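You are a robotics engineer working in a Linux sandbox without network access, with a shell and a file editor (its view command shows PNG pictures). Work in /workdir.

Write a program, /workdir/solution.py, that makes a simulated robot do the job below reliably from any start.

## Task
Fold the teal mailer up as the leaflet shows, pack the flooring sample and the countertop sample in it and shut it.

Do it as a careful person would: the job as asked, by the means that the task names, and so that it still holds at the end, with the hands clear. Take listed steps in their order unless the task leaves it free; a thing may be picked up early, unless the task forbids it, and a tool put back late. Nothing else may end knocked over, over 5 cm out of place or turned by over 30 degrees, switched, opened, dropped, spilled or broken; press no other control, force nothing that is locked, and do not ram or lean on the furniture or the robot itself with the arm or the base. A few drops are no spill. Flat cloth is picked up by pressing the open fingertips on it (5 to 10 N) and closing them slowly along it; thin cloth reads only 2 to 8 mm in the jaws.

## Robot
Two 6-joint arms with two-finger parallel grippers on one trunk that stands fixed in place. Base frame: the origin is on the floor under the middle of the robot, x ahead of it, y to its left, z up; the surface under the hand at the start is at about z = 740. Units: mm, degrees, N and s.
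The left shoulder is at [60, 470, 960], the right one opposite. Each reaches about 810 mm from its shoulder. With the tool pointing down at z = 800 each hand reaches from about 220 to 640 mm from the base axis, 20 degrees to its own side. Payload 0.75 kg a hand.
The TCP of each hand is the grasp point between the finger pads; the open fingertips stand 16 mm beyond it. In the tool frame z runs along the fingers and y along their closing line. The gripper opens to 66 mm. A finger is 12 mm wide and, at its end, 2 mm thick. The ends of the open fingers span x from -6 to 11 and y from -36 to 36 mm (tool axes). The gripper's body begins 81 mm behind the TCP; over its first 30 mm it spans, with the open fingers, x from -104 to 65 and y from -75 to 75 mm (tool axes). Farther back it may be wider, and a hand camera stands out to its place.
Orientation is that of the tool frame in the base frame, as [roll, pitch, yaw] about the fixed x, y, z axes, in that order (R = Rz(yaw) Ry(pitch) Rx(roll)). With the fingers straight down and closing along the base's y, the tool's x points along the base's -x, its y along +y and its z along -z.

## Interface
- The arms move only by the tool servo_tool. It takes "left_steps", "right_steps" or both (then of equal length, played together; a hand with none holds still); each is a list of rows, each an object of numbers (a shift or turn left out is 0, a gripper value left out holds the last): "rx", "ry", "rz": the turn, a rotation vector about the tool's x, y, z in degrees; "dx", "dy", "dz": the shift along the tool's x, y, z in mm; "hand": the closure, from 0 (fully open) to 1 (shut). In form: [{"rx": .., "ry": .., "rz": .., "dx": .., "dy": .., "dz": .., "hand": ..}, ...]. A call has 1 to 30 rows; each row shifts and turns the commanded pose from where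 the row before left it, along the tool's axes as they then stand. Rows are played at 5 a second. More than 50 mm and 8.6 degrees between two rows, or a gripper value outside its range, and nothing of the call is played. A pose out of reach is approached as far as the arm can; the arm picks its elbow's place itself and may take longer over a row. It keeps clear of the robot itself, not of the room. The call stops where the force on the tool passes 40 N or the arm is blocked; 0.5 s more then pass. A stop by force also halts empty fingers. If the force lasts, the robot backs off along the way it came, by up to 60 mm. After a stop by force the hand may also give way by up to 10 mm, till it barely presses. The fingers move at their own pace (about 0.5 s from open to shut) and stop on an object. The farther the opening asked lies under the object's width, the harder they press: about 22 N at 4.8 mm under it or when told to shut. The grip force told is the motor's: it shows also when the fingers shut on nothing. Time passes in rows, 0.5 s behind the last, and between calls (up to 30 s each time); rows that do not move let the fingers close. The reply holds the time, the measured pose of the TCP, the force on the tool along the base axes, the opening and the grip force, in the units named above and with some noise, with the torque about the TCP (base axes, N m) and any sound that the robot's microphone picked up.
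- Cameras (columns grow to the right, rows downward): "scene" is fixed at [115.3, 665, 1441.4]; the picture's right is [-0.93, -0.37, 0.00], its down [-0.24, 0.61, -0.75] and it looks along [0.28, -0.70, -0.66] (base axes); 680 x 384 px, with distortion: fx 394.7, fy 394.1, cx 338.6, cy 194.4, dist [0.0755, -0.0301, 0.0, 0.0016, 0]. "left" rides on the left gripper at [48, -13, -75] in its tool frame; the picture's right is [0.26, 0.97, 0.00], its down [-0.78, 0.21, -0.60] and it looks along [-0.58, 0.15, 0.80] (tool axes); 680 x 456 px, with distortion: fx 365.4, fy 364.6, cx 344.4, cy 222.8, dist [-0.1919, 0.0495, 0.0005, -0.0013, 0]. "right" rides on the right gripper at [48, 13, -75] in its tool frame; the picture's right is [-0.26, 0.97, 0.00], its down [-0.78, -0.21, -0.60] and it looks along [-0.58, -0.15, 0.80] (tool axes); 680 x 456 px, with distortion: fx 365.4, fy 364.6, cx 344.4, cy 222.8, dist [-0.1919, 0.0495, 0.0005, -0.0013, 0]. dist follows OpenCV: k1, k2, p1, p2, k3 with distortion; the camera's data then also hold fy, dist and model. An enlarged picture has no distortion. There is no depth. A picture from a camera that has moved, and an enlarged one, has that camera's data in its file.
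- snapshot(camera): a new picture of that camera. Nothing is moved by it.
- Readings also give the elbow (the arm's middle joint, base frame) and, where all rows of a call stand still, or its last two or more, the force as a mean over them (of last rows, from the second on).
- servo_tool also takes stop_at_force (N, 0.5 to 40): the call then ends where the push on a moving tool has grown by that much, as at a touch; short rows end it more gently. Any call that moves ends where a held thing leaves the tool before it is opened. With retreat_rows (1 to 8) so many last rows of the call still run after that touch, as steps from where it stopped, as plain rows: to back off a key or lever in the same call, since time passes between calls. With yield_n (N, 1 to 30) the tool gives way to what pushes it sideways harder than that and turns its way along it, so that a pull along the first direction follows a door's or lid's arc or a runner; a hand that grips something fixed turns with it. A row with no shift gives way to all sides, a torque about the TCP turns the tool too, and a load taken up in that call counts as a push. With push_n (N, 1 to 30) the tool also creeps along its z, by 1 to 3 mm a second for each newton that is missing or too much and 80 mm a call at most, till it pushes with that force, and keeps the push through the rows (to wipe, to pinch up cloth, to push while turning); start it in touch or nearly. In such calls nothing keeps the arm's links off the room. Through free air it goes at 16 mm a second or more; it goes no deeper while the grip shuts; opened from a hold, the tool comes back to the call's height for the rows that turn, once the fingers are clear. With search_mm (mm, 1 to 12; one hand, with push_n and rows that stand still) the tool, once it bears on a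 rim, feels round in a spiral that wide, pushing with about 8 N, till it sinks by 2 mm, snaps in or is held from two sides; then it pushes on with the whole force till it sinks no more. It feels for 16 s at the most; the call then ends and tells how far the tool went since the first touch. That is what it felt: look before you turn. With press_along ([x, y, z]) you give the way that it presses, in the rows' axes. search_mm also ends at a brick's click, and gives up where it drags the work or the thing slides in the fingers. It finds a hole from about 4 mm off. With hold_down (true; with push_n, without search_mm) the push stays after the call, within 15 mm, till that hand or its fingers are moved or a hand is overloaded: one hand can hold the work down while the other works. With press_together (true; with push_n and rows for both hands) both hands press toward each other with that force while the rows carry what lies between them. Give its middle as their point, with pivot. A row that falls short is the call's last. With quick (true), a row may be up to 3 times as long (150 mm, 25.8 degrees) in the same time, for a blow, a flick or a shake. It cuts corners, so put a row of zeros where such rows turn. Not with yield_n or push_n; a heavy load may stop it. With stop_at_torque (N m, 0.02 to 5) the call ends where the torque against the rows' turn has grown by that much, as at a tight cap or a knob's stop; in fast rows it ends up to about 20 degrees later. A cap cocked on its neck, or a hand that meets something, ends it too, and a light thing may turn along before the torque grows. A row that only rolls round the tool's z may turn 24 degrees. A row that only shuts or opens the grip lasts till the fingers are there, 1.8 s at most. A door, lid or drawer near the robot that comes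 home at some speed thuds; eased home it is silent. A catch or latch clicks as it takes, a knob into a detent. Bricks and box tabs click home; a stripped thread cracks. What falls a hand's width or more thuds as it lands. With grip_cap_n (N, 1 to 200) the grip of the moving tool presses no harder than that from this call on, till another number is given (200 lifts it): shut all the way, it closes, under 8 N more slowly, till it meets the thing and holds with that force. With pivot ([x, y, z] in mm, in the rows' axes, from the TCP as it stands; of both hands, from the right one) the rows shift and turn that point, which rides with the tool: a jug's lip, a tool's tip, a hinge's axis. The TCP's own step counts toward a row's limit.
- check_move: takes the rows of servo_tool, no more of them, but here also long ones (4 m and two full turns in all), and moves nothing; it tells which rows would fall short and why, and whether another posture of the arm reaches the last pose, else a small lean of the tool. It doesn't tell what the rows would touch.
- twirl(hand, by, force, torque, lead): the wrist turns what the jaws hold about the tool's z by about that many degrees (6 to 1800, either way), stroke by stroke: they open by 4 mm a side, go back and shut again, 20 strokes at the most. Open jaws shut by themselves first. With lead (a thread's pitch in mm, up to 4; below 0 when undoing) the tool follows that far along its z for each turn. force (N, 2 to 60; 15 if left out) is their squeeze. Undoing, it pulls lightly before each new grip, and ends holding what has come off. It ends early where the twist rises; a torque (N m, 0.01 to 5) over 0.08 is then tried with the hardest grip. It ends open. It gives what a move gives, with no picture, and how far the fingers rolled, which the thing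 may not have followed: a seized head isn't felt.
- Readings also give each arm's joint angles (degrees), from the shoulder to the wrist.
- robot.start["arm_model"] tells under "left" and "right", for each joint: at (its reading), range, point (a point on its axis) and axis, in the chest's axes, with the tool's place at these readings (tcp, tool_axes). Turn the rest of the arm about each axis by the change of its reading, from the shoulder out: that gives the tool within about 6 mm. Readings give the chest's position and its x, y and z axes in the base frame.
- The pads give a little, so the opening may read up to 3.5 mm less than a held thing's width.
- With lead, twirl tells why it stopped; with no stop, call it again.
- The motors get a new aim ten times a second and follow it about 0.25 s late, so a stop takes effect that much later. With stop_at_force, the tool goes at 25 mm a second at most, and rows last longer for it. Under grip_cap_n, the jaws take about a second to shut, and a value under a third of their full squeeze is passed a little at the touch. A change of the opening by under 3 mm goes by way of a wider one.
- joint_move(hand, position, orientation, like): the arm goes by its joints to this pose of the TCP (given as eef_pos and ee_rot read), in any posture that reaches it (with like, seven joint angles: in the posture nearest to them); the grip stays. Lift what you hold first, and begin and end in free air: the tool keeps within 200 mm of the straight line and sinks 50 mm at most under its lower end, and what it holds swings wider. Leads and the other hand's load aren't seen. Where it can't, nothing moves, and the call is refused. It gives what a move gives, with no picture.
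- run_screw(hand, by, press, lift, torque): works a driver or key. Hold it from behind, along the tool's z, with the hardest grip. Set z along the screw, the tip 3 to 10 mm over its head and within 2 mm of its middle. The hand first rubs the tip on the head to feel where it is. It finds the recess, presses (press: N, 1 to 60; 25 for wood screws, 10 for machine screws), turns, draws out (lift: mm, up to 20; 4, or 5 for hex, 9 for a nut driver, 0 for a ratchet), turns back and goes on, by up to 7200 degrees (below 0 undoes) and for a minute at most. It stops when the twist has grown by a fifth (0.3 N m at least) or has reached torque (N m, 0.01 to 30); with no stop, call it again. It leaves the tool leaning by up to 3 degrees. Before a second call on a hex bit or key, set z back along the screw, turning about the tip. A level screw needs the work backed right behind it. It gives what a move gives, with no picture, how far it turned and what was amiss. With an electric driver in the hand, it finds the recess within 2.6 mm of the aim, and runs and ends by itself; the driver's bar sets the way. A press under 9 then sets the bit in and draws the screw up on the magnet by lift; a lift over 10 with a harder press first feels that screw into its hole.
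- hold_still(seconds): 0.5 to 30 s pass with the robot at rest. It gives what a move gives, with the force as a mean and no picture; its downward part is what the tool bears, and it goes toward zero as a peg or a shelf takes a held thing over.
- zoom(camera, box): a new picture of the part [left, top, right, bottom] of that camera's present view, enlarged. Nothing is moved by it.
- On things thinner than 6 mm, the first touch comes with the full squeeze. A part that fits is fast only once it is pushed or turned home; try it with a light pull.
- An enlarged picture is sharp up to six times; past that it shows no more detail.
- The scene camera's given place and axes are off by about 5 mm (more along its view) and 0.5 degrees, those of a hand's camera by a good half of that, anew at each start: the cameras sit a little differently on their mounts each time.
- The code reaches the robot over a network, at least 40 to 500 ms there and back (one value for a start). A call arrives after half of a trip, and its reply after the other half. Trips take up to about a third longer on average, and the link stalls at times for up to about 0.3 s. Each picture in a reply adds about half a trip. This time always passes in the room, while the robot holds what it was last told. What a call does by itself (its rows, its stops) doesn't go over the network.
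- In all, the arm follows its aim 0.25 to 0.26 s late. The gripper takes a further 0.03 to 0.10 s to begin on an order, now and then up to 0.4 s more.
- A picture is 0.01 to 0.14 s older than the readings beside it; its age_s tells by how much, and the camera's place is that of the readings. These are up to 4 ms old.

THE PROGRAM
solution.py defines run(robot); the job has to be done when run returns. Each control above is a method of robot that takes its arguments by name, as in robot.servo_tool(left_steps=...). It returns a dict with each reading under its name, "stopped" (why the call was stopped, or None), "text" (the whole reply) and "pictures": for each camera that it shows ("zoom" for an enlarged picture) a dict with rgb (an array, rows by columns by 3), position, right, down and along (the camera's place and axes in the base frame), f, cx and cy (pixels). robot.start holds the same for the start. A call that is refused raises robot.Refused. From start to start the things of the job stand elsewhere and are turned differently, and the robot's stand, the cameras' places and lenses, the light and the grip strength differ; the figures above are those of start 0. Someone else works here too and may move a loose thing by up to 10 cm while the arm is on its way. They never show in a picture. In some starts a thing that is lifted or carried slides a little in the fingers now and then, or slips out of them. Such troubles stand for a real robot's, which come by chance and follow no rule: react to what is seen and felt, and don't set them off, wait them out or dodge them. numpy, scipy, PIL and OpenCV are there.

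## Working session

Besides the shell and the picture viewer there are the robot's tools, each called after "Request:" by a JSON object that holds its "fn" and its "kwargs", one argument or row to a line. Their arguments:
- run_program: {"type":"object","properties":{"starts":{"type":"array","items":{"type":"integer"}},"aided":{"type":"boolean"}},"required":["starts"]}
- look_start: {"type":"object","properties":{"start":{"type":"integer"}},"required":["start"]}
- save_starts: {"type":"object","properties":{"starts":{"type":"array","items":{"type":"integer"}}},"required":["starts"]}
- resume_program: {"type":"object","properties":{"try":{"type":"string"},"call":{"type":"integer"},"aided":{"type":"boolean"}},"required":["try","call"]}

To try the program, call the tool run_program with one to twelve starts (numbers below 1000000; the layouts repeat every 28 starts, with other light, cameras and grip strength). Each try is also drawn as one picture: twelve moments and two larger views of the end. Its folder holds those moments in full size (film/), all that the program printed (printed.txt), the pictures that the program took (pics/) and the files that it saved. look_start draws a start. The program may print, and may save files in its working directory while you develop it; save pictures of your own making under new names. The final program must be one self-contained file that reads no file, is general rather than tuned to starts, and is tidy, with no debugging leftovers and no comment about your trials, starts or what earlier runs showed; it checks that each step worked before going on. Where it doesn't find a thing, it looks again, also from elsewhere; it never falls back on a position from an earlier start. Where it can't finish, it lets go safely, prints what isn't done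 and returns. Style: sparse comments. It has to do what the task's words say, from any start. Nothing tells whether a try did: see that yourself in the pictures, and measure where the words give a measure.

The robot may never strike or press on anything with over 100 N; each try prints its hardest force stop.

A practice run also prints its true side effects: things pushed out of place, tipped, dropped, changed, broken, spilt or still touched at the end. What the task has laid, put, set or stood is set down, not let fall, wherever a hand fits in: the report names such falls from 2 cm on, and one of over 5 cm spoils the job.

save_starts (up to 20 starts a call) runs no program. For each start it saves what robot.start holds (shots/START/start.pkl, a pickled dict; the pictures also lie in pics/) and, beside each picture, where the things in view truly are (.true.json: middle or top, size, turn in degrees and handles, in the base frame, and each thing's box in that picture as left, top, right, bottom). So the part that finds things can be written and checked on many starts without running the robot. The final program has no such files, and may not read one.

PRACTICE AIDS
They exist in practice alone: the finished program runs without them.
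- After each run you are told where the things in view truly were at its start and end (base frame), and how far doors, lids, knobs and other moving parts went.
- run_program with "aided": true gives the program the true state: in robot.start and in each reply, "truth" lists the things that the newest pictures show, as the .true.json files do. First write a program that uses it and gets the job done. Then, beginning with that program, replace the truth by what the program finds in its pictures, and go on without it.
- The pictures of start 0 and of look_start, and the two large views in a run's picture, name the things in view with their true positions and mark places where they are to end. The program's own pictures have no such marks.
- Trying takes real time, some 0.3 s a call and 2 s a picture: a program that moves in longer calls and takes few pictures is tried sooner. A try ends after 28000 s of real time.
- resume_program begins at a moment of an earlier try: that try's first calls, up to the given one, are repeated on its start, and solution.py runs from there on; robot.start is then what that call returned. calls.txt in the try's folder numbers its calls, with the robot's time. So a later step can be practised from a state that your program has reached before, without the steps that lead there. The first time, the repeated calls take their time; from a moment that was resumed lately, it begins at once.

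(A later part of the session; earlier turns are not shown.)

View /workdir/dev/endv_100.png

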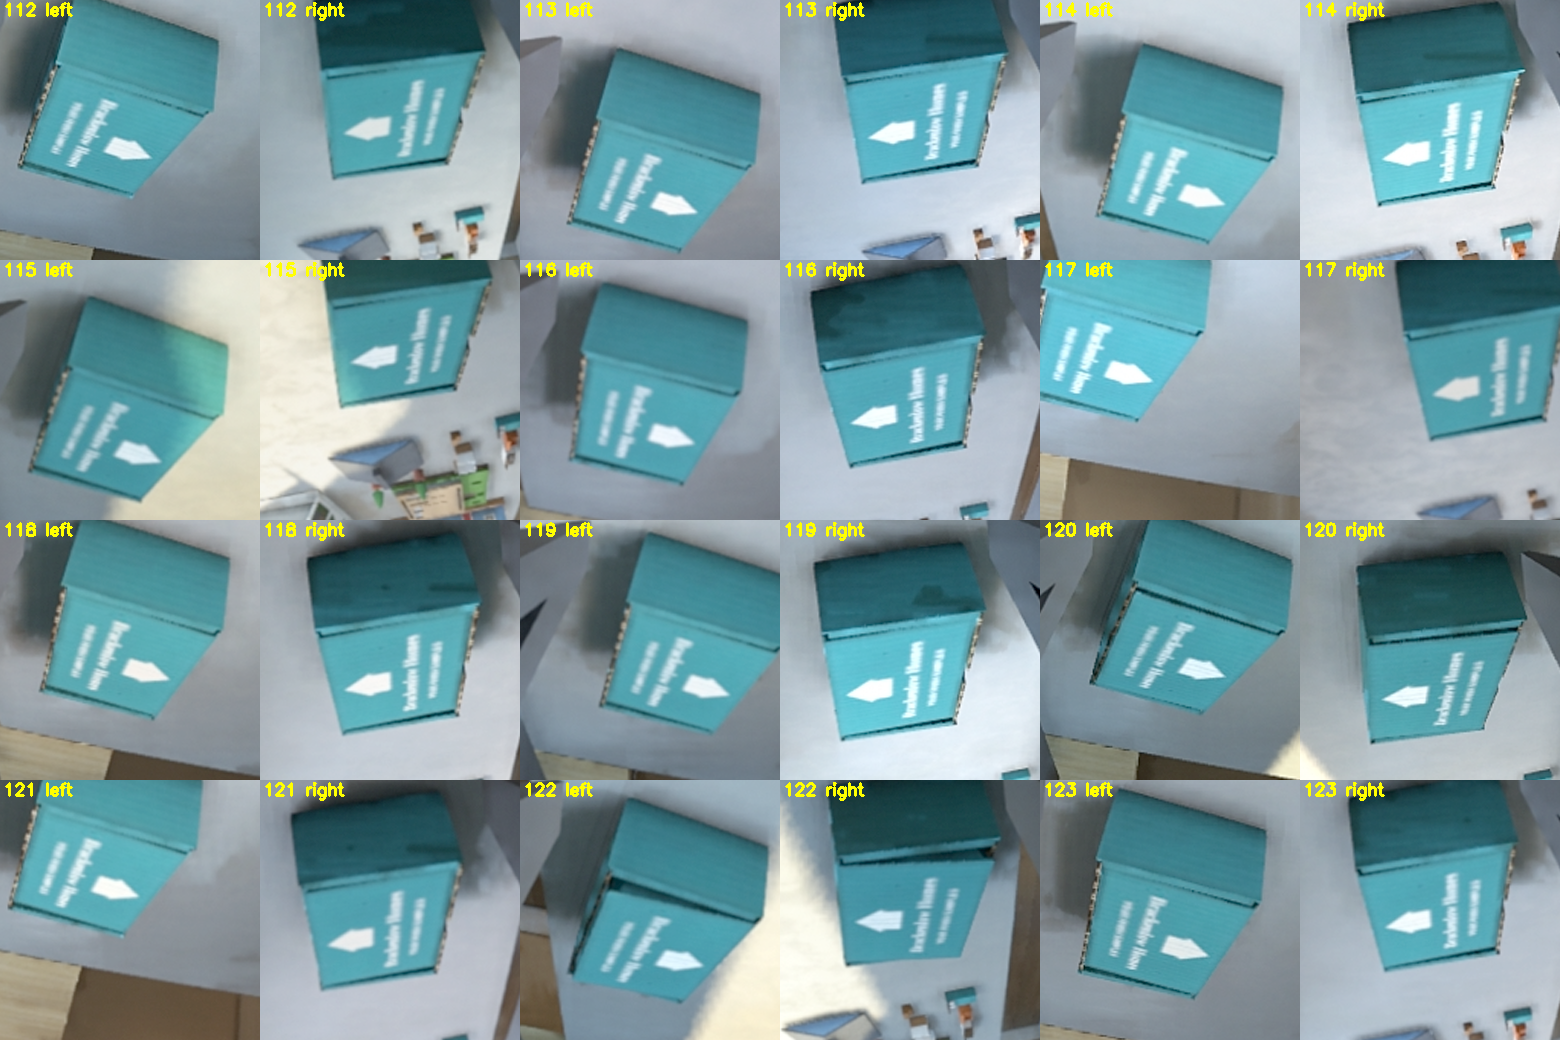

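View /workdir/dev/inv_100.png

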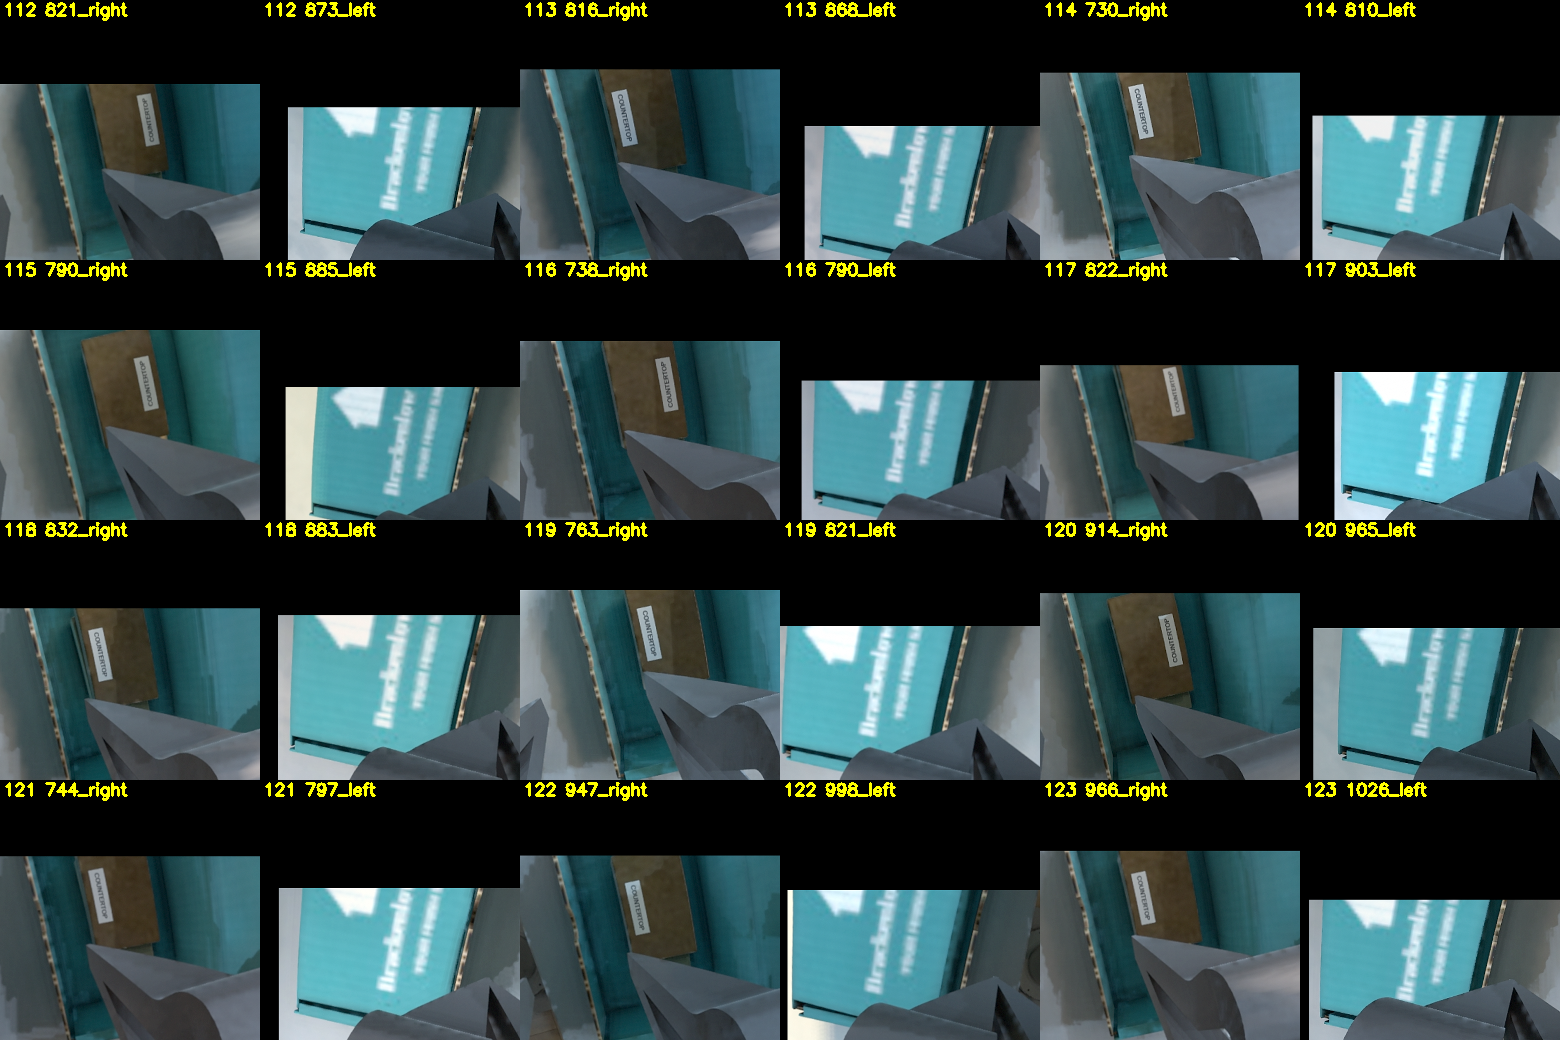

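```bash
cd /workdir && wc -l src/* solution.py && ls runs | tail -30
```

```text
   366 src/a_arms.py
   279 src/b_vision.py
   202 src/c_sight.py
   893 src/d_job.py
  1740 solution.py
  3480 total
092_start92
093_start92
094_start100
094_start101
094_start102
094_start103
094_start104
094_start105
094_start106
094_start107
094_start108
094_start109
094_start110
094_start111
096_start105
097_start105
098_start105
099_start105
100_start112
100_start113
100_start114
100_start115
100_start116
100_start117
100_start118
100_start119
100_start120
100_start121
100_start122
100_start123
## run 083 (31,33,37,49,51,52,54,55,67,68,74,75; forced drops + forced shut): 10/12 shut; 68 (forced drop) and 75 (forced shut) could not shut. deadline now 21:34
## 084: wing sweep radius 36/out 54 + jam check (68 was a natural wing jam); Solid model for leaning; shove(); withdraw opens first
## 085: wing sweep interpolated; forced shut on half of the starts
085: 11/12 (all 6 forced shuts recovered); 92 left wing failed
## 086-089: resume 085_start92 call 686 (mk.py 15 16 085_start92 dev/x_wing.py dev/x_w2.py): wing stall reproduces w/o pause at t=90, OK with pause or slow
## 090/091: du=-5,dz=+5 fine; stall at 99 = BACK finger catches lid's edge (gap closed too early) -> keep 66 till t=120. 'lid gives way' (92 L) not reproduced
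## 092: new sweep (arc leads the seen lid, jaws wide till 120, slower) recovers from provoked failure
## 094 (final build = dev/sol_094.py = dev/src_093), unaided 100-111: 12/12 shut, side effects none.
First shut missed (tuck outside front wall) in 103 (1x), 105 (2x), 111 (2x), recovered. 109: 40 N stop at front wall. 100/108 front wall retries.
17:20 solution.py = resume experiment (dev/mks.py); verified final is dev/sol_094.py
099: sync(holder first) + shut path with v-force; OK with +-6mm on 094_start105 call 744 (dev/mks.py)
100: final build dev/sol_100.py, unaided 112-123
```

```bash
cd /workdir && sed -n 600,893p src/d_job.py
```

```text
        solid, fits = Solid(shape), []
        shifts = np.array([self.way(u, v) for u, v, _ in grid(12, 28, 4)])
        for rise, wall, ground in ((side, 85, height), (-side, 95, 0)):
            for tilt in range(1, 76, 8):
                c, s = cs(tilt)
                beyond = shape.length / 2 - min(shape.length, (68 - ground) / s)
                middle = self.at(side * wall + rise * c * beyond, 0, ground + s * shape.length / 2)
                state = search(solid, views, np.r_[middle, 0, -rise * tilt, self.state[5]], shifts, (0,), 5)
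                fits.append(track(solid, views, state, np.array([4, 4, 2, 0, 3, 2]), (6, 4, 3)))
        fit = max(fits, key=lambda f: f.hits * f.share)
        return fit.state if fit.hits > 50 and fit.share > .75 and abs(fit.state[4]) > 14 else None

    def lay_flat(self, side, shape, state, height):
        """Takes a leaning sample by its middle, stands its lower end in the mailer and lowers it about that."""
        def at(tilt, up=0):
            c, s = cs(tilt)
            return self.at(np.sign(state[4]) * (shape.length / 2 * (1 - c) + 8 * s), 3, height + shape.length / 2 * s + 8 * c + up)

        middle, tilt = state[:3] + Shape.base(state)[:3, 2] * 8, abs(state[4])
        axes = rot(UP, state[5] - self.state[5]) @ self.across(side, 0)
        self.arms.go(side, (np.r_[middle[:2], TABLE + 150], axes), (np.r_[middle[:2], TABLE + 112],), swing=7)
        self.arms.settle(side, 2)
        self.close_on(side, shape, middle - 3 * UP)
        lift = 80 - height if abs((middle - self.at(0, 0, 0)) @ self.u) > 90 else 8
        self.arms.go(side, (np.r_[middle[:2], at(tilt, lift)[2]],), (at(tilt, lift), self.across(side, 0)), step=15)
        self.arms.go(side, *[(at(t, -2),) for t in np.linspace(tilt, 0, 9)], step=8)
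        self.set_down(side, shape, self.at(0, 3, height))

    def locate(self, shape, home):
        state = self.samples.pop(shape.name, None)
        return self.find_sample(shape, home) if state is None else state

    def make_room(self):
        """Moves aside the samples that lie where the blank will be swung."""
        for home, shape in SAMPLES.items():
            for _ in range(5):
                state = self.locate(shape, home)
                if np.abs(shape.edges(state, UP)[0][:, 1]).min() > WORK_WIDTH:
                    self.samples[shape.name] = state
                    break
                try:
                    self.park(self.grasp(shape, state), shape)
                except Failed:
                    self.withdraw(LEFT, RIGHT)
            else:
                raise Failed(f'could not move the {shape.name} aside')
            self.rest(LEFT, RIGHT)
        self.look()

    def filling(self, side):
        """Feels how high the mailer is filled."""
        self.arms.go(side, (self.at(0, 3, 130), self.across(side, 0), 0), (self.at(0, 3, 50),), step=20, swing=7)
        height = 60
        while self.arms[side].point[2] - TABLE < height - 2:
            height = self.arms[side].point[2] - TABLE
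            self.arms.land([side], 2)
        self.arms.lift(side, height=130)
        self.rest(side)
        return height

    def pack_sample(self, shape, side, height):
        carried = False

        def action():
            nonlocal side, carried
            if carried:
                state = self.find_leaning(side, shape, height)
                if state is not None:
                    return self.lay_flat(side, shape, state, height)
                if self.filling(side) > height + shape.height / 2:
                    return
            self.bring(FOR_LID, 20)
            state = self.locate(shape, side)
            if state[0] < NEAR:
                self.park(self.grasp(shape, state), shape)
                state = self.locate(shape, side)
            side, carried = self.grasp(shape, state), True
            self.lay_in(side, shape, height)

        self.until(f'pack the {shape.name}', action, tries=7)

    def pack(self):
        height = 3
        for side, shape in SAMPLES.items():
            self.pack_sample(shape, side, height)
            self.rest(LEFT, RIGHT)
            height += shape.height

    # ------------------------------------------------------------ lid

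    def lid_axes(self, angle):
        """The way out along the lid and its inner normal, at an angle from upright toward shut."""
        c, s = cs(angle)
        return c * UP - s * self.v, -c * self.v - s * UP

    def on_lid(self, angle, u, out, inward=0):
        along, normal = self.lid_axes(angle)
        return self.at(u, HALF_DEPTH + WALL * cs(self.angle('back'))[0], 66.5) + out * along + inward * normal

    def swing_lid(self, end, sprung, slant=72, clearance=75):
        """Pinches the tuck flap from the side, brings the lid and the flap to two angles and lets them spring back."""
        self.arms[RIGHT].tip = TIP
        c, s = cs(slant)

        def at(angle, bend, back=0):
            along = self.lid_axes(angle + bend)[0]
            axes = frame(-c * along - s * self.u, along)
            return self.on_lid(angle, 52, LID) + 36 * along - back * axes[:, 2], axes

        start = lambda: (self.angle('back') + self.angle('lid') - 90, self.angle('tuck'))
        self.arms.go(RIGHT, (*at(*start(), clearance), OPENING, FREE), swing=7, rest=1)
        self.still_there()
        self.arms.go(RIGHT, at(*start()))
        self.arms.pinch(RIGHT)
        self.arms.go(RIGHT, *[at(*angles) for angles in np.linspace(start(), end, 9)], step=6, swing=4)
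        self.arms.wait(6)
        self.arms.go(RIGHT, *[at(*angles) for angles in np.linspace(end, sprung, 4)], (*at(*sprung), 30), at(*sprung),
                     at(*sprung, 75), step=15)
        self.state = bent(self.state, {'lid': -8, 'tuck': sprung[1]})

    def look_at_lid(self, lid, tuck):
        """Looks at the lid and its flaps from both sides, given the angles expected."""
        self.stand_back(LEFT, RIGHT)
        self.look(anywhere('lid', lid, -50, 90), anywhere('tuck', tuck, 0, 90),
                  *[anywhere(('wing', side), self.angle(('wing', side)), -20, 100) for side in NAME])

    def fold_tuck(self):
        def action():
            self.bring(FOR_LID, 20)
            self.hold_front(LEFT, 10, 20)
            self.swing_lid((-5, 112), (-5, 67))
            self.arms.release(LEFT)

        def done():
            self.look_at_lid(-8, 62)
            return self.angle('tuck') > 48

        self.until('fold the tuck flap', action, done)

    def sweep_wing(self, side):
        """Sweeps a wing round to the lid's inside and pinches its crease."""
        self.arms[side].tip = TIP
        along, (c, s) = self.lid_axes(-5)[0], cs(60)
        axes = frame(-c * along - s * side * self.u, along)
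        lid = self.angle('back') + self.angle('lid') - 90

        # The lid gives way under the first push, so the finger's arc leads it; then it keeps off the wing's edge.
        def at(t, gap=OPENING, back=0):
            u, inward = np.interp(t, (35, 75, 150, 171), (42, 37, 36, 33)) * np.array(cs(t))
            angle, out = np.interp(t, (50, 85, 135), (lid + 13, lid + 8, -5)), np.interp(t, (35, 75), (45, 52))
            return self.on_lid(angle, side * (81.8 + u), out, inward + 2 - gap / 2) - back * axes[:, 2], axes, gap

        self.arms.go(side, (*at(-55, back=70), FREE), at(-55), swing=7)
        # The jaws stay wide till the other finger has passed behind the lid.
        self.arms.go(side, *map(at, range(-30, 121, 15)), step=6)
        self.arms.go(side, at(135, 42), at(150, 24), at(163, 15), at(171, 10), step=4, rest=25)
        if self.arms[side].gap > 18:
            raise Failed('the wing jammed between the fingers')
        self.arms.go(side, at(160, 22), at(140, 38), at(120, 52), at(100, 62), at(85, back=70), step=15)

    def fold_wing(self, side):
        def action():
            self.bring(FOR_LID, 20)
            self.hold_front(-side, 10, 20)
            self.sweep_wing(side)
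            self.arms.release(-side)
            self.state = bent(self.state, {('wing', side): 100})
            self.look_at_lid(-8, self.angle('tuck'))
            if self.angle(('wing', side)) < 85:
                raise Failed('the wing sprang back')

        self.until(f'fold the {NAME[side]} wing', action, tries=6)

    def hold_rim(self):
        """Holds the mailer down by the top of its left wall, clear of the lid."""
        arm = self.arms[LEFT]
        arm.tip = TIP
        self.arms.go(LEFT, (self.at(-130, -5, 110), self.along(0, -50), 0, FREE), swing=7, rest=1)
        self.still_there()
        self.arms.go(LEFT, (self.at(-88, -5, 76), self.along(0, -50)), step=15)
        self.arms.settle(LEFT)
        self.arms.land([LEFT], 18, 2)
        self.arms.calm(LEFT)
        if arm.point[2] < TABLE + 62:
            raise Failed('the finger missed the wall')

    def push_lid_shut(self):
        """One open hand: its far finger brings the lid down, its near one steers the tuck flap in."""
        self.arms[RIGHT].tip = TIP
        hinge = HALF_DEPTH + WALL * cs(self.angle('back'))[0]

        def at(ahead, z, gap=OPENING, down=0, back=0, lean=22):
            """A waypoint that has the near fingertip that far ahead of the lid's crease."""
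            return self.at(-12, hinge - ahead + gap / 2, z), self.across(LEFT, -lean), gap, back * self.v - down * UP

        def arc(t, radius):
            return at(radius * cs(t)[1], 66.5 + radius * cs(t)[0], lean=np.interp(t, (0, 40), (31, 22)))

        self.arms.go(RIGHT, at(43, 230, lean=31), at(-7, 222, lean=31), arc(-10, 140), arc(-10, 130))
        self.arms.go(RIGHT, *[arc(t, 125) for t in range(0, 51, 10)], step=5)
        self.arms.settle(RIGHT, 2)
        self.arms.go(RIGHT, at(94, 129, 52, 2, 4), at(91.5, 116, 46, 3, 5), step=2.5)
        self.arms.settle(RIGHT, 2, 1.5)
        # The tuck flap stays pinched against the lid till its tip is well below the front wall's top.
        self.arms.go(RIGHT, at(96, 103, 50.5, 5, 6), at(99, 90.5, 59.5, 7, 6), at(103, 84, 64.5, 9, 4), at(110, 80, down=9), step=1.2)
        self.arms.go(RIGHT, at(119, 77, down=7), at(132, 75, down=5), step=3)
        self.arms.land([RIGHT], 9, 2)
        self.arms.wait(8)

    def square_up(self):
        """Presses the front and back walls upright between the two hands, which draws the lid home."""
        def at(side, out, z, force=0):
            return self.at(side * 35, side * (HALF_DEPTH + out), z), self.across(side, 20), 0, -side * force * self.v

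        self.arms.together({side: [at(side, 18, 120)] for side in NAME}, swing=7, rest=1)
        self.still_there()
        self.arms.together({side: [at(side, 18, 100), at(side, 18, 57)] for side in NAME}, step=15)
        self.arms.together({side: [at(side, 10, 57), at(side, 3, 57, 12)] for side in NAME}, step=1.5, rest=25)
        self.arms.together({side: [at(side, 5, 57), at(side, 18, 57), at(side, 18, 120)] for side in NAME}, step=12)

    def is_shut(self):
        self.look_at_lid(95, 85)
        return self.angle('back') + self.angle('lid') > 174

    def reopen(self):
        """Pulls the lid back up when its flaps have missed, and creases them anew."""
        def action():
            self.bring(FOR_LID, 30)
            self.hold_rim()
            self.state = bent(self.state, {'tuck': 42})
            self.swing_lid((-27, 42), (-12, 42), 90, 50)
            self.arms.lift(LEFT, height=140)

        def done():
            self.look_at_lid(-8, 42)
            return self.angle('lid') < 6

        if self.angle('lid') > 6:
            self.until('open the lid again', action, done)
        self.fold_tuck()
        for side in NAME:
            self.fold_wing(side)

    def shut(self):
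        pushed = False

        def action():
            nonlocal pushed
            if self.angle('lid') < 72 and (pushed or self.angle('lid') > 6):
                self.reopen()
                pushed = False
            self.bring(FOR_LID, 20)
            self.hold_rim()
            pushed = True
            self.push_lid_shut()
            self.arms.lift(RIGHT, LEFT, height=140)
            if self.is_shut():
                self.square_up()

        self.until('shut the lid', action, self.is_shut, 5)

    def steps(self):
        return [('finding the mailer', self.calibrate),
                ('making room', self.make_room),
                ('right back ear', lambda: self.fold_back_ear(RIGHT)),
                ('left back ear', lambda: self.fold_back_ear(LEFT)),
                ('front wall', self.fold_front),
                ('right front ear', lambda: self.fold_front_ear(RIGHT)),
                ('left front ear', lambda: self.fold_front_ear(LEFT)),
                ('prying the right side flap', lambda: self.pry_side(RIGHT)),
                ('prying the left side flap', lambda: self.pry_side(LEFT)),
                ('back wall', self.raise_back_wall),
                ('leaning the lid back', self.lean_lid_back),
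                ('right side wall', self.fold_right_side),
                ('left side wall', self.fold_left_side),
                ('packing the samples', self.pack),
                ('tuck flap', self.fold_tuck),
                ('right wing', lambda: self.fold_wing(RIGHT)),
                ('left wing', lambda: self.fold_wing(LEFT)),
                ('shutting the lid', self.shut)]


def run(robot):
    job = Job(robot)
    steps = job.steps()
    for number, (_, step) in enumerate(steps):
        try:
            step()
        except Failed as why:
            with suppress(Failed):
                job.withdraw(LEFT, RIGHT)
            print(f'Stopped: {why}. Not done:', ', '.join(name for name, _ in steps[number:]))
            return
    print('The mailer is folded, packed and shut.')
```

```bash
cd /workdir && cat src/a_arms.py
```

```text
"""Folds the teal mailer, packs the two samples in it and shuts it.

Units are mm, degrees and N. Points on the mailer are (u, v, z) from the middle of its floor:
u to the right, v toward the lid, z up from the table. A side is +1 (right) or -1 (left).
"""
from collections import namedtuple
from contextlib import suppress

import cv2
import numpy as np
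from scipy.spatial.transform import Rotation

TABLE = 740.0
PLATE_EDGE, PLATE_TOP = 180.0, 833.0
UP = np.array([0.0, 0.0, 1.0])
FREE = np.zeros(3)
RIGHT, LEFT = 1, -1
NAME = {RIGHT: 'right', LEFT: 'left'}


class Failed(Exception):
    """A step did not work out."""


# ---------------------------------------------------------------- geometry

def unit(v):
    v = np.asarray(v, float)
    return v / np.linalg.norm(v)


def cs(degrees):
    return np.cos(np.radians(degrees)), np.sin(np.radians(degrees))


def turn(vector):
    """The rotation matrix of a rotation vector in degrees."""
    return cv2.Rodrigues(np.radians(np.asarray(vector, float)))[0]


def rot(axis, degrees):
    return turn(unit(axis) * degrees)


def frame(z, x):
    z = unit(z)
    x = unit(x - z * np.dot(x, z))
    return np.c_[x, np.cross(z, x), z]


def wrap(degrees, period=360):
    return (degrees + period / 2) % period - period / 2


# ---------------------------------------------------------------- arms

UPPER_ARM, FOREARM, HAND_LENGTH = np.array([59.55, 0, 300]), 300.0, 199.8
FLANGE = np.array([[0.0, 0, 1], [0, 1, 0], [-1, 0, 0]])
TIP = np.array([5.5, 0, 16])
OPENING = 66.0
# The joints' give under a load (degrees per N m), their sag and their friction (degrees).
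GIVE = np.array([.2, .2, .16, .8, .42, 1])
SAG = np.array([0, .16, .13, 0, 0, 0])
FRICTION = np.array([.2, .42, .2, .22, .3, .25])

# A waypoint of the fingertips; what is left as None stays as it was.
Way = namedtuple('Way', 'point axes gap force', defaults=(None, None, None))
Row = namedtuple('Row', 'point axes gap')


def shoulder(side):
    return np.array([60, -470 * side, 960.0])


def links(side, q):
    """The elbow, the wrist and the tool's axes at joint angles q."""
    axes = turn((0, 0, side * q[0])) @ turn((0, q[1], 0))
    elbow = shoulder(side) + axes @ UPPER_ARM
    axes = axes @ turn((0, q[2] - 90, 0))
    wrist = elbow + axes[:, 0] * FOREARM
    return elbow, wrist, axes @ turn((side * q[3], 0, 0)) @ turn((0, q[4], 0)) @ turn((side * q[5], 0, 0)) @ FLANGE


def forward(side, q):
    _, wrist, axes = links(side, q)
    return wrist + axes[:, 2] * HAND_LENGTH, axes


def inverse(side, point, axes, near):
    w = point - axes[:, 2] * HAND_LENGTH - shoulder(side)
    upper, crank = np.linalg.norm(UPPER_ARM), np.arctan2(UPPER_ARM[0], UPPER_ARM[2])
    bend = np.arccos(np.clip((w @ w - upper ** 2 - FOREARM ** 2) / (2 * upper * FOREARM), -1, 1))
    lean = np.arctan2(np.hypot(*w[:2]), w[2]) - np.arctan2(FOREARM * np.sin(bend), upper + FOREARM * np.cos(bend))
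    waist, q2, q3 = np.degrees([np.arctan2(w[1], w[0]), lean - crank, bend + crank])
    m = (turn((0, 0, waist)) @ turn((0, q2 + q3 - 90, 0))).T @ axes @ FLANGE.T
    q4, q5, q6 = np.degrees([np.arctan2(m[1, 0], -m[2, 0]), np.arccos(np.clip(m[0, 0], -1, 1)),
                             np.arctan2(m[0, 1], m[0, 2])])
    postures = [near + wrap(np.array([side * waist, q2, q3, side * (q4 + flip), sign * q5, side * (q6 + flip)]) - near)
                for sign, flip in ((1, 0), (-1, 180))]
    return min(postures, key=lambda q: np.abs(q - near).sum())


def base_shift(side, offsets, error):
    """How far an arm's base is off, given its joints' offsets and its tool's error over the middle of the table."""
    q = np.array([54, 45, 75, 0, 60, 54.0])
    return error + forward(side, q)[0] - forward(side, q + offsets)[0]


def gravity(q):
    """The torque of the arm's weight on each joint, in N m."""
    (c2, s2), (c3, s3), (c5, s5) = cs(q[1]), cs(q[1] + q[2] - 90), cs(q[4])
    at_elbow = 1.325 * FOREARM * c3 + 71 * (c3 * c5 - s3 * s5 * cs(q[3])[0])
    return .00981 * np.array([0, 2.18 * (UPPER_ARM[0] * c2 + UPPER_ARM[2] * s2) + at_elbow, at_elbow, 0, 0, 0])


class Arm:
    """One arm: where its fingertips are, and the commands that bring its soft joints to an aim."""

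    def __init__(self, side, reply):
        self.side, self.name = side, NAME[side]
        self.tip = TIP
        self.offsets, self.shift = np.zeros(6), np.zeros(3)
        self.read(reply)
        self.opening = min(self.gap, OPENING)
        self.aim = self.q.copy()
        self.slack, self.bias, self.load = np.zeros((3, 6))
        self.command = self.row()

    def read(self, reply):
        axes = Rotation.from_euler('xyz', reply[self.name + '_ee_rot'], degrees=True).as_matrix()
        angles = np.delete(reply[self.name + '_joint angles'], 2)
        self.q = inverse(self.side, np.array(reply[self.name + '_eef_pos']), axes, angles)
        self.gap = reply[self.name + '_finger_gap']

    def pose(self, q):
        point, axes = forward(self.side, q + self.offsets)
        return point + self.shift + axes @ self.tip, axes

    @property
    def point(self):
        return self.pose(self.q)[0]

    @property
    def goal(self):
        return self.pose(self.aim)[0]

    @property
    def axes(self):
        return self.pose(self.aim)[1]

    def joints(self, point, axes, near):
        return inverse(self.side, point - self.shift - axes @ self.tip, axes, near + self.offsets) - self.offsets

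    def stay(self):
        """Takes the place that the fingertips have got to as their aim."""
        self.aim = self.joints(self.point, self.axes, self.aim)
        return self.point

    def row(self):
        weight = gravity(self.aim)
        lead = self.slack * (FRICTION + .1 * np.abs(weight)) - SAG * weight + self.load + self.bias
        return Row(*forward(self.side, self.aim + lead), self.opening)

    def torques(self, q, force):
        point = self.pose(q)[0]
        return np.array([(self.pose(q + .01 * d)[0] - point) @ force for d in np.eye(6)]) / np.radians(10)

    def path(self, end, end_axes, step, swing_step):
        """Joint angles along a straight line; the wrist rolls the long way round where its range asks for it."""
        start, axes = self.pose(self.aim)
        swing = Rotation.align_vectors(end_axes[:, 2], axes[:, 2])[0].as_rotvec(degrees=True)
        short = Rotation.from_matrix((turn(swing) @ axes).T @ end_axes).as_rotvec(degrees=True)[2]
        paths = []
        for twist in (short, short - 360 * np.sign(short)):
            count = np.ceil(max(1, np.linalg.norm(end - start) / step, np.linalg.norm([*swing, twist]) / swing_step))
            path = [self.aim]
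            for t in np.arange(1, count + 1) / count:
                between = turn(swing * t) @ axes @ turn((0, 0, twist * t))
                path.append(self.joints(start + (end - start) * t, between, path[-1]))
            paths.append(np.array(path[1:]))
            if np.abs(paths[-1]).max() < 174:
                break
        return min(paths, key=lambda path: np.abs(path).max())

    def rows(self, ways, step, swing_step):
        rows = []
        for way in (Way(*w) for w in ways):
            path = self.path(np.asarray(way.point, float), self.axes if way.axes is None else way.axes, step, swing_step)
            gaps = np.linspace(self.opening, self.opening if way.gap is None else way.gap, len(path) + 1)[1:]
            for q, gap in zip(path, gaps):
                load = self.load if way.force is None else GIVE * self.torques(q, way.force)
                growth = (load - self.load) * ((load - self.load) * load > 0)
                self.slack = np.clip(self.slack + (q - self.aim + growth) / .12, -1, 1)
                self.bias = self.bias * np.exp(-np.abs(q - self.aim).max() / 8)
                self.aim, self.load, self.opening = q, load, gap
                rows.append(self.row())
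        return rows

    def spheres(self):
        """Spheres (x, y, z, radius) that cover the arm, to mask it in pictures."""
        elbow, wrist, axes = links(self.side, self.q + self.offsets)
        arm = [(*p, 48) for p in np.r_[np.linspace(shoulder(self.side), elbow, 8), np.linspace(elbow, wrist, 8)]]
        hand = [(0, 0, z, 45) for z in (-170, -130)] + [(-75, 0, -120, 38), (55, 0, -82, 26)]
        hand += [(0, y, -90, 28) for y in range(-60, 61, 30)]
        hand += [(5.5 - .06 * s, k * (self.gap / 2 + 1 + .25 * s), 16 - s, 7 + .3 * s)
                 for s in (0, 5, 11, 18, 26, 36, 48, 62) for k in (1, -1)]
        hand = np.array(hand)
        return np.r_[arm, np.c_[wrist + (hand[:, :3] + UP * HAND_LENGTH) @ axes.T, hand[:, 3]]] + [*self.shift, 0]


class Arms:
    """Plays waypoints on both arms. Indexed by side."""

    def __init__(self, robot):
        self.robot = robot
        self.reply = robot.start
        self.arm = {side: Arm(side, robot.start) for side in NAME}
        self.heard = ''

    def __getitem__(self, side):
        return self.arm[side]

    def take(self, reply):
        self.reply = reply
        self.heard += reply.get('heard') or ''
        for arm in self.arm.values():
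            arm.read(reply)

    def sync(self, moving=()):
        """Sets both commanded poses anew, as any stop resets them; a hand that holds the work comes first."""
        for _ in range(3):
            stops = []
            for arm in sorted(self.arm.values(), key=lambda arm: arm.side in moving):
                angles = Rotation.from_matrix(arm.command.axes).as_euler('xyz', degrees=True)
                with suppress(self.robot.Refused):
                    self.take(self.robot.joint_move(hand=arm.name, position=arm.command.point.tolist(),
                                                    orientation=angles.tolist(), like=self.reply[arm.name + '_joint angles']))
                    stops.append(self.reply['stopped'])
            if not any(stops):
                break

    def steps(self, side, rows):
        steps, last = [], self[side].command
        for row in rows:
            shift = last.axes.T @ (row.point - last.point)
            spin = Rotation.from_matrix(last.axes.T @ row.axes).as_rotvec(degrees=True)
            steps.append(dict(zip(('dx', 'dy', 'dz', 'rx', 'ry', 'rz'), map(float, (*shift, *spin))),
                              hand=float(np.clip(1 - row.gap / OPENING, 0, 1))))
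            last = row
        return steps

    def within_limits(self, side, rows):
        out = [self[side].command]
        for row in rows:
            last = out[-1]
            spin = Rotation.from_matrix(last.axes.T @ row.axes).as_rotvec(degrees=True)
            count = int(max(np.linalg.norm(row.point - last.point) / 49, np.linalg.norm(spin) / 8.5)) + 1
            out += [Row(last.point + (row.point - last.point) * t, last.axes @ turn(spin * t), row.gap)
                    for t in np.arange(1, count + 1) / count]
        return out[1:]

    def play(self, rows, rest=0, **options):
        rows = {side: self.within_limits(side, r) for side, r in rows.items()}
        count = max(map(len, rows.values())) + rest
        rows = {side: r + r[-1:] * (count - len(r)) for side, r in rows.items()}
        done = 0
        while done < count:
            steps = {NAME[side] + '_steps': self.steps(side, r[done:done + 30]) for side, r in rows.items()}
            try:
                self.take(self.robot.servo_tool(**steps, **options))
            except self.robot.Refused as refusal:
                self.halt(str(refusal))
            stop = self.reply['stopped']
            if stop and 'held thing' not in stop:
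                self.halt(stop)
            done = done + int(stop.split()[3]) if stop else min(done + 30, count)
            for side, r in rows.items():
                self[side].command = r[done - 1]
            if stop:
                self.sync(rows)
            if 'out of reach' in self.reply['text']:
                self.halt('out of reach')

    def halt(self, why):
        for arm in self.arm.values():
            arm.aim, arm.opening = arm.q.copy(), arm.command.gap
            arm.slack, arm.bias, arm.load = np.zeros((3, 6))
            arm.command = arm.row()
        self.sync()
        raise Failed('an arm was stopped: ' + why)

    def together(self, ways, step=30, swing=5.5, rest=0, **options):
        self.play({side: self[side].rows(w, step, swing) for side, w in ways.items()}, rest, **options)

    def go(self, side, *ways, **options):
        self.together({side: ways}, **options)

    def settle(self, side, tries=3, tolerance=.8):
        """Takes up what the joints' friction has left of the way to the aim."""
        arm = self[side]
        for _ in range(tries):
            if np.linalg.norm(arm.point - arm.goal) <= tolerance:
                break
            error = arm.aim - arm.q
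            off = np.abs(error) > .06
            arm.bias = arm.bias + error * off * np.where(arm.slack * np.sign(error) > .6, 1, .5)
            arm.slack = np.where(off, np.sign(error), arm.slack)
            self.play({side: [arm.row()]})

    def calm(self, side):
        """Centres the command in the friction band, so that a resting arm does not creep."""
        self[side].slack = np.zeros(6)
        self.play({side: [self[side].row()]})

    def grip(self, side, gap=0, rest=3):
        self[side].opening = gap
        self.play({side: [self[side].row()]}, rest, grip_cap_n=200)

    def pinch(self, side):
        self.grip(side)
        if self[side].gap < .8:
            raise Failed('the fingers missed the card')

    def press(self, side, force):
        self.go(side, (self[side].stay(), None, None, -force * UP))
        self.calm(side)

    def land(self, sides, force, step=2.5):
        """Lowers the fingertips till they sink no more, and presses them down."""
        start = {side: self[side].goal for side in sides}
        sinking = list(sides)
        for k in range(1, 14):
            height = {side: self[side].point[2] for side in sinking}
            self.together({side: [(start[side] - UP * k * step,)] for side in sinking})
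            sinking = [side for side in sinking if k == 1 or height[side] - self[side].point[2] > .45 * step]
            if not sinking:
                break
        self.together({side: [(self[side].stay(), None, None, -force * UP)] for side in sides})

    def skim(self, side, end, height=1.4):
        """Moves a fingertip along just over the table, where it would stick if it touched."""
        arm, extra = self[side], 0
        spots = list(np.linspace(arm.goal, end, 7))
        for _ in range(20):
            self.go(side, (np.r_[spots[0][:2], TABLE + height + extra], None, None, FREE))
            missing = TABLE + height - arm.point[2]
            extra += .7 * missing
            if extra < -8:
                raise Failed('the finger got on top of the card')
            if abs(missing) < .9:
                spots.pop(0)
            if not spots:
                break

    def release(self, side, gap=30, back=70):
        """Opens the fingers and draws them back."""
        arm = self[side]
        point = arm.goal
        self.go(side, (point, None, None, FREE), (point, None, gap), (point,), (point,), (point - arm.axes[:, 2] * back,))

    def lift(self, *sides, height=90):
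        self.together({side: [(self[side].goal + 3 * UP, None, None, FREE), (np.r_[self[side].goal[:2], TABLE + height],)]
                       for side in sides})

    def wait(self, seconds):
        self.take(self.robot.hold_still(seconds=seconds))
```

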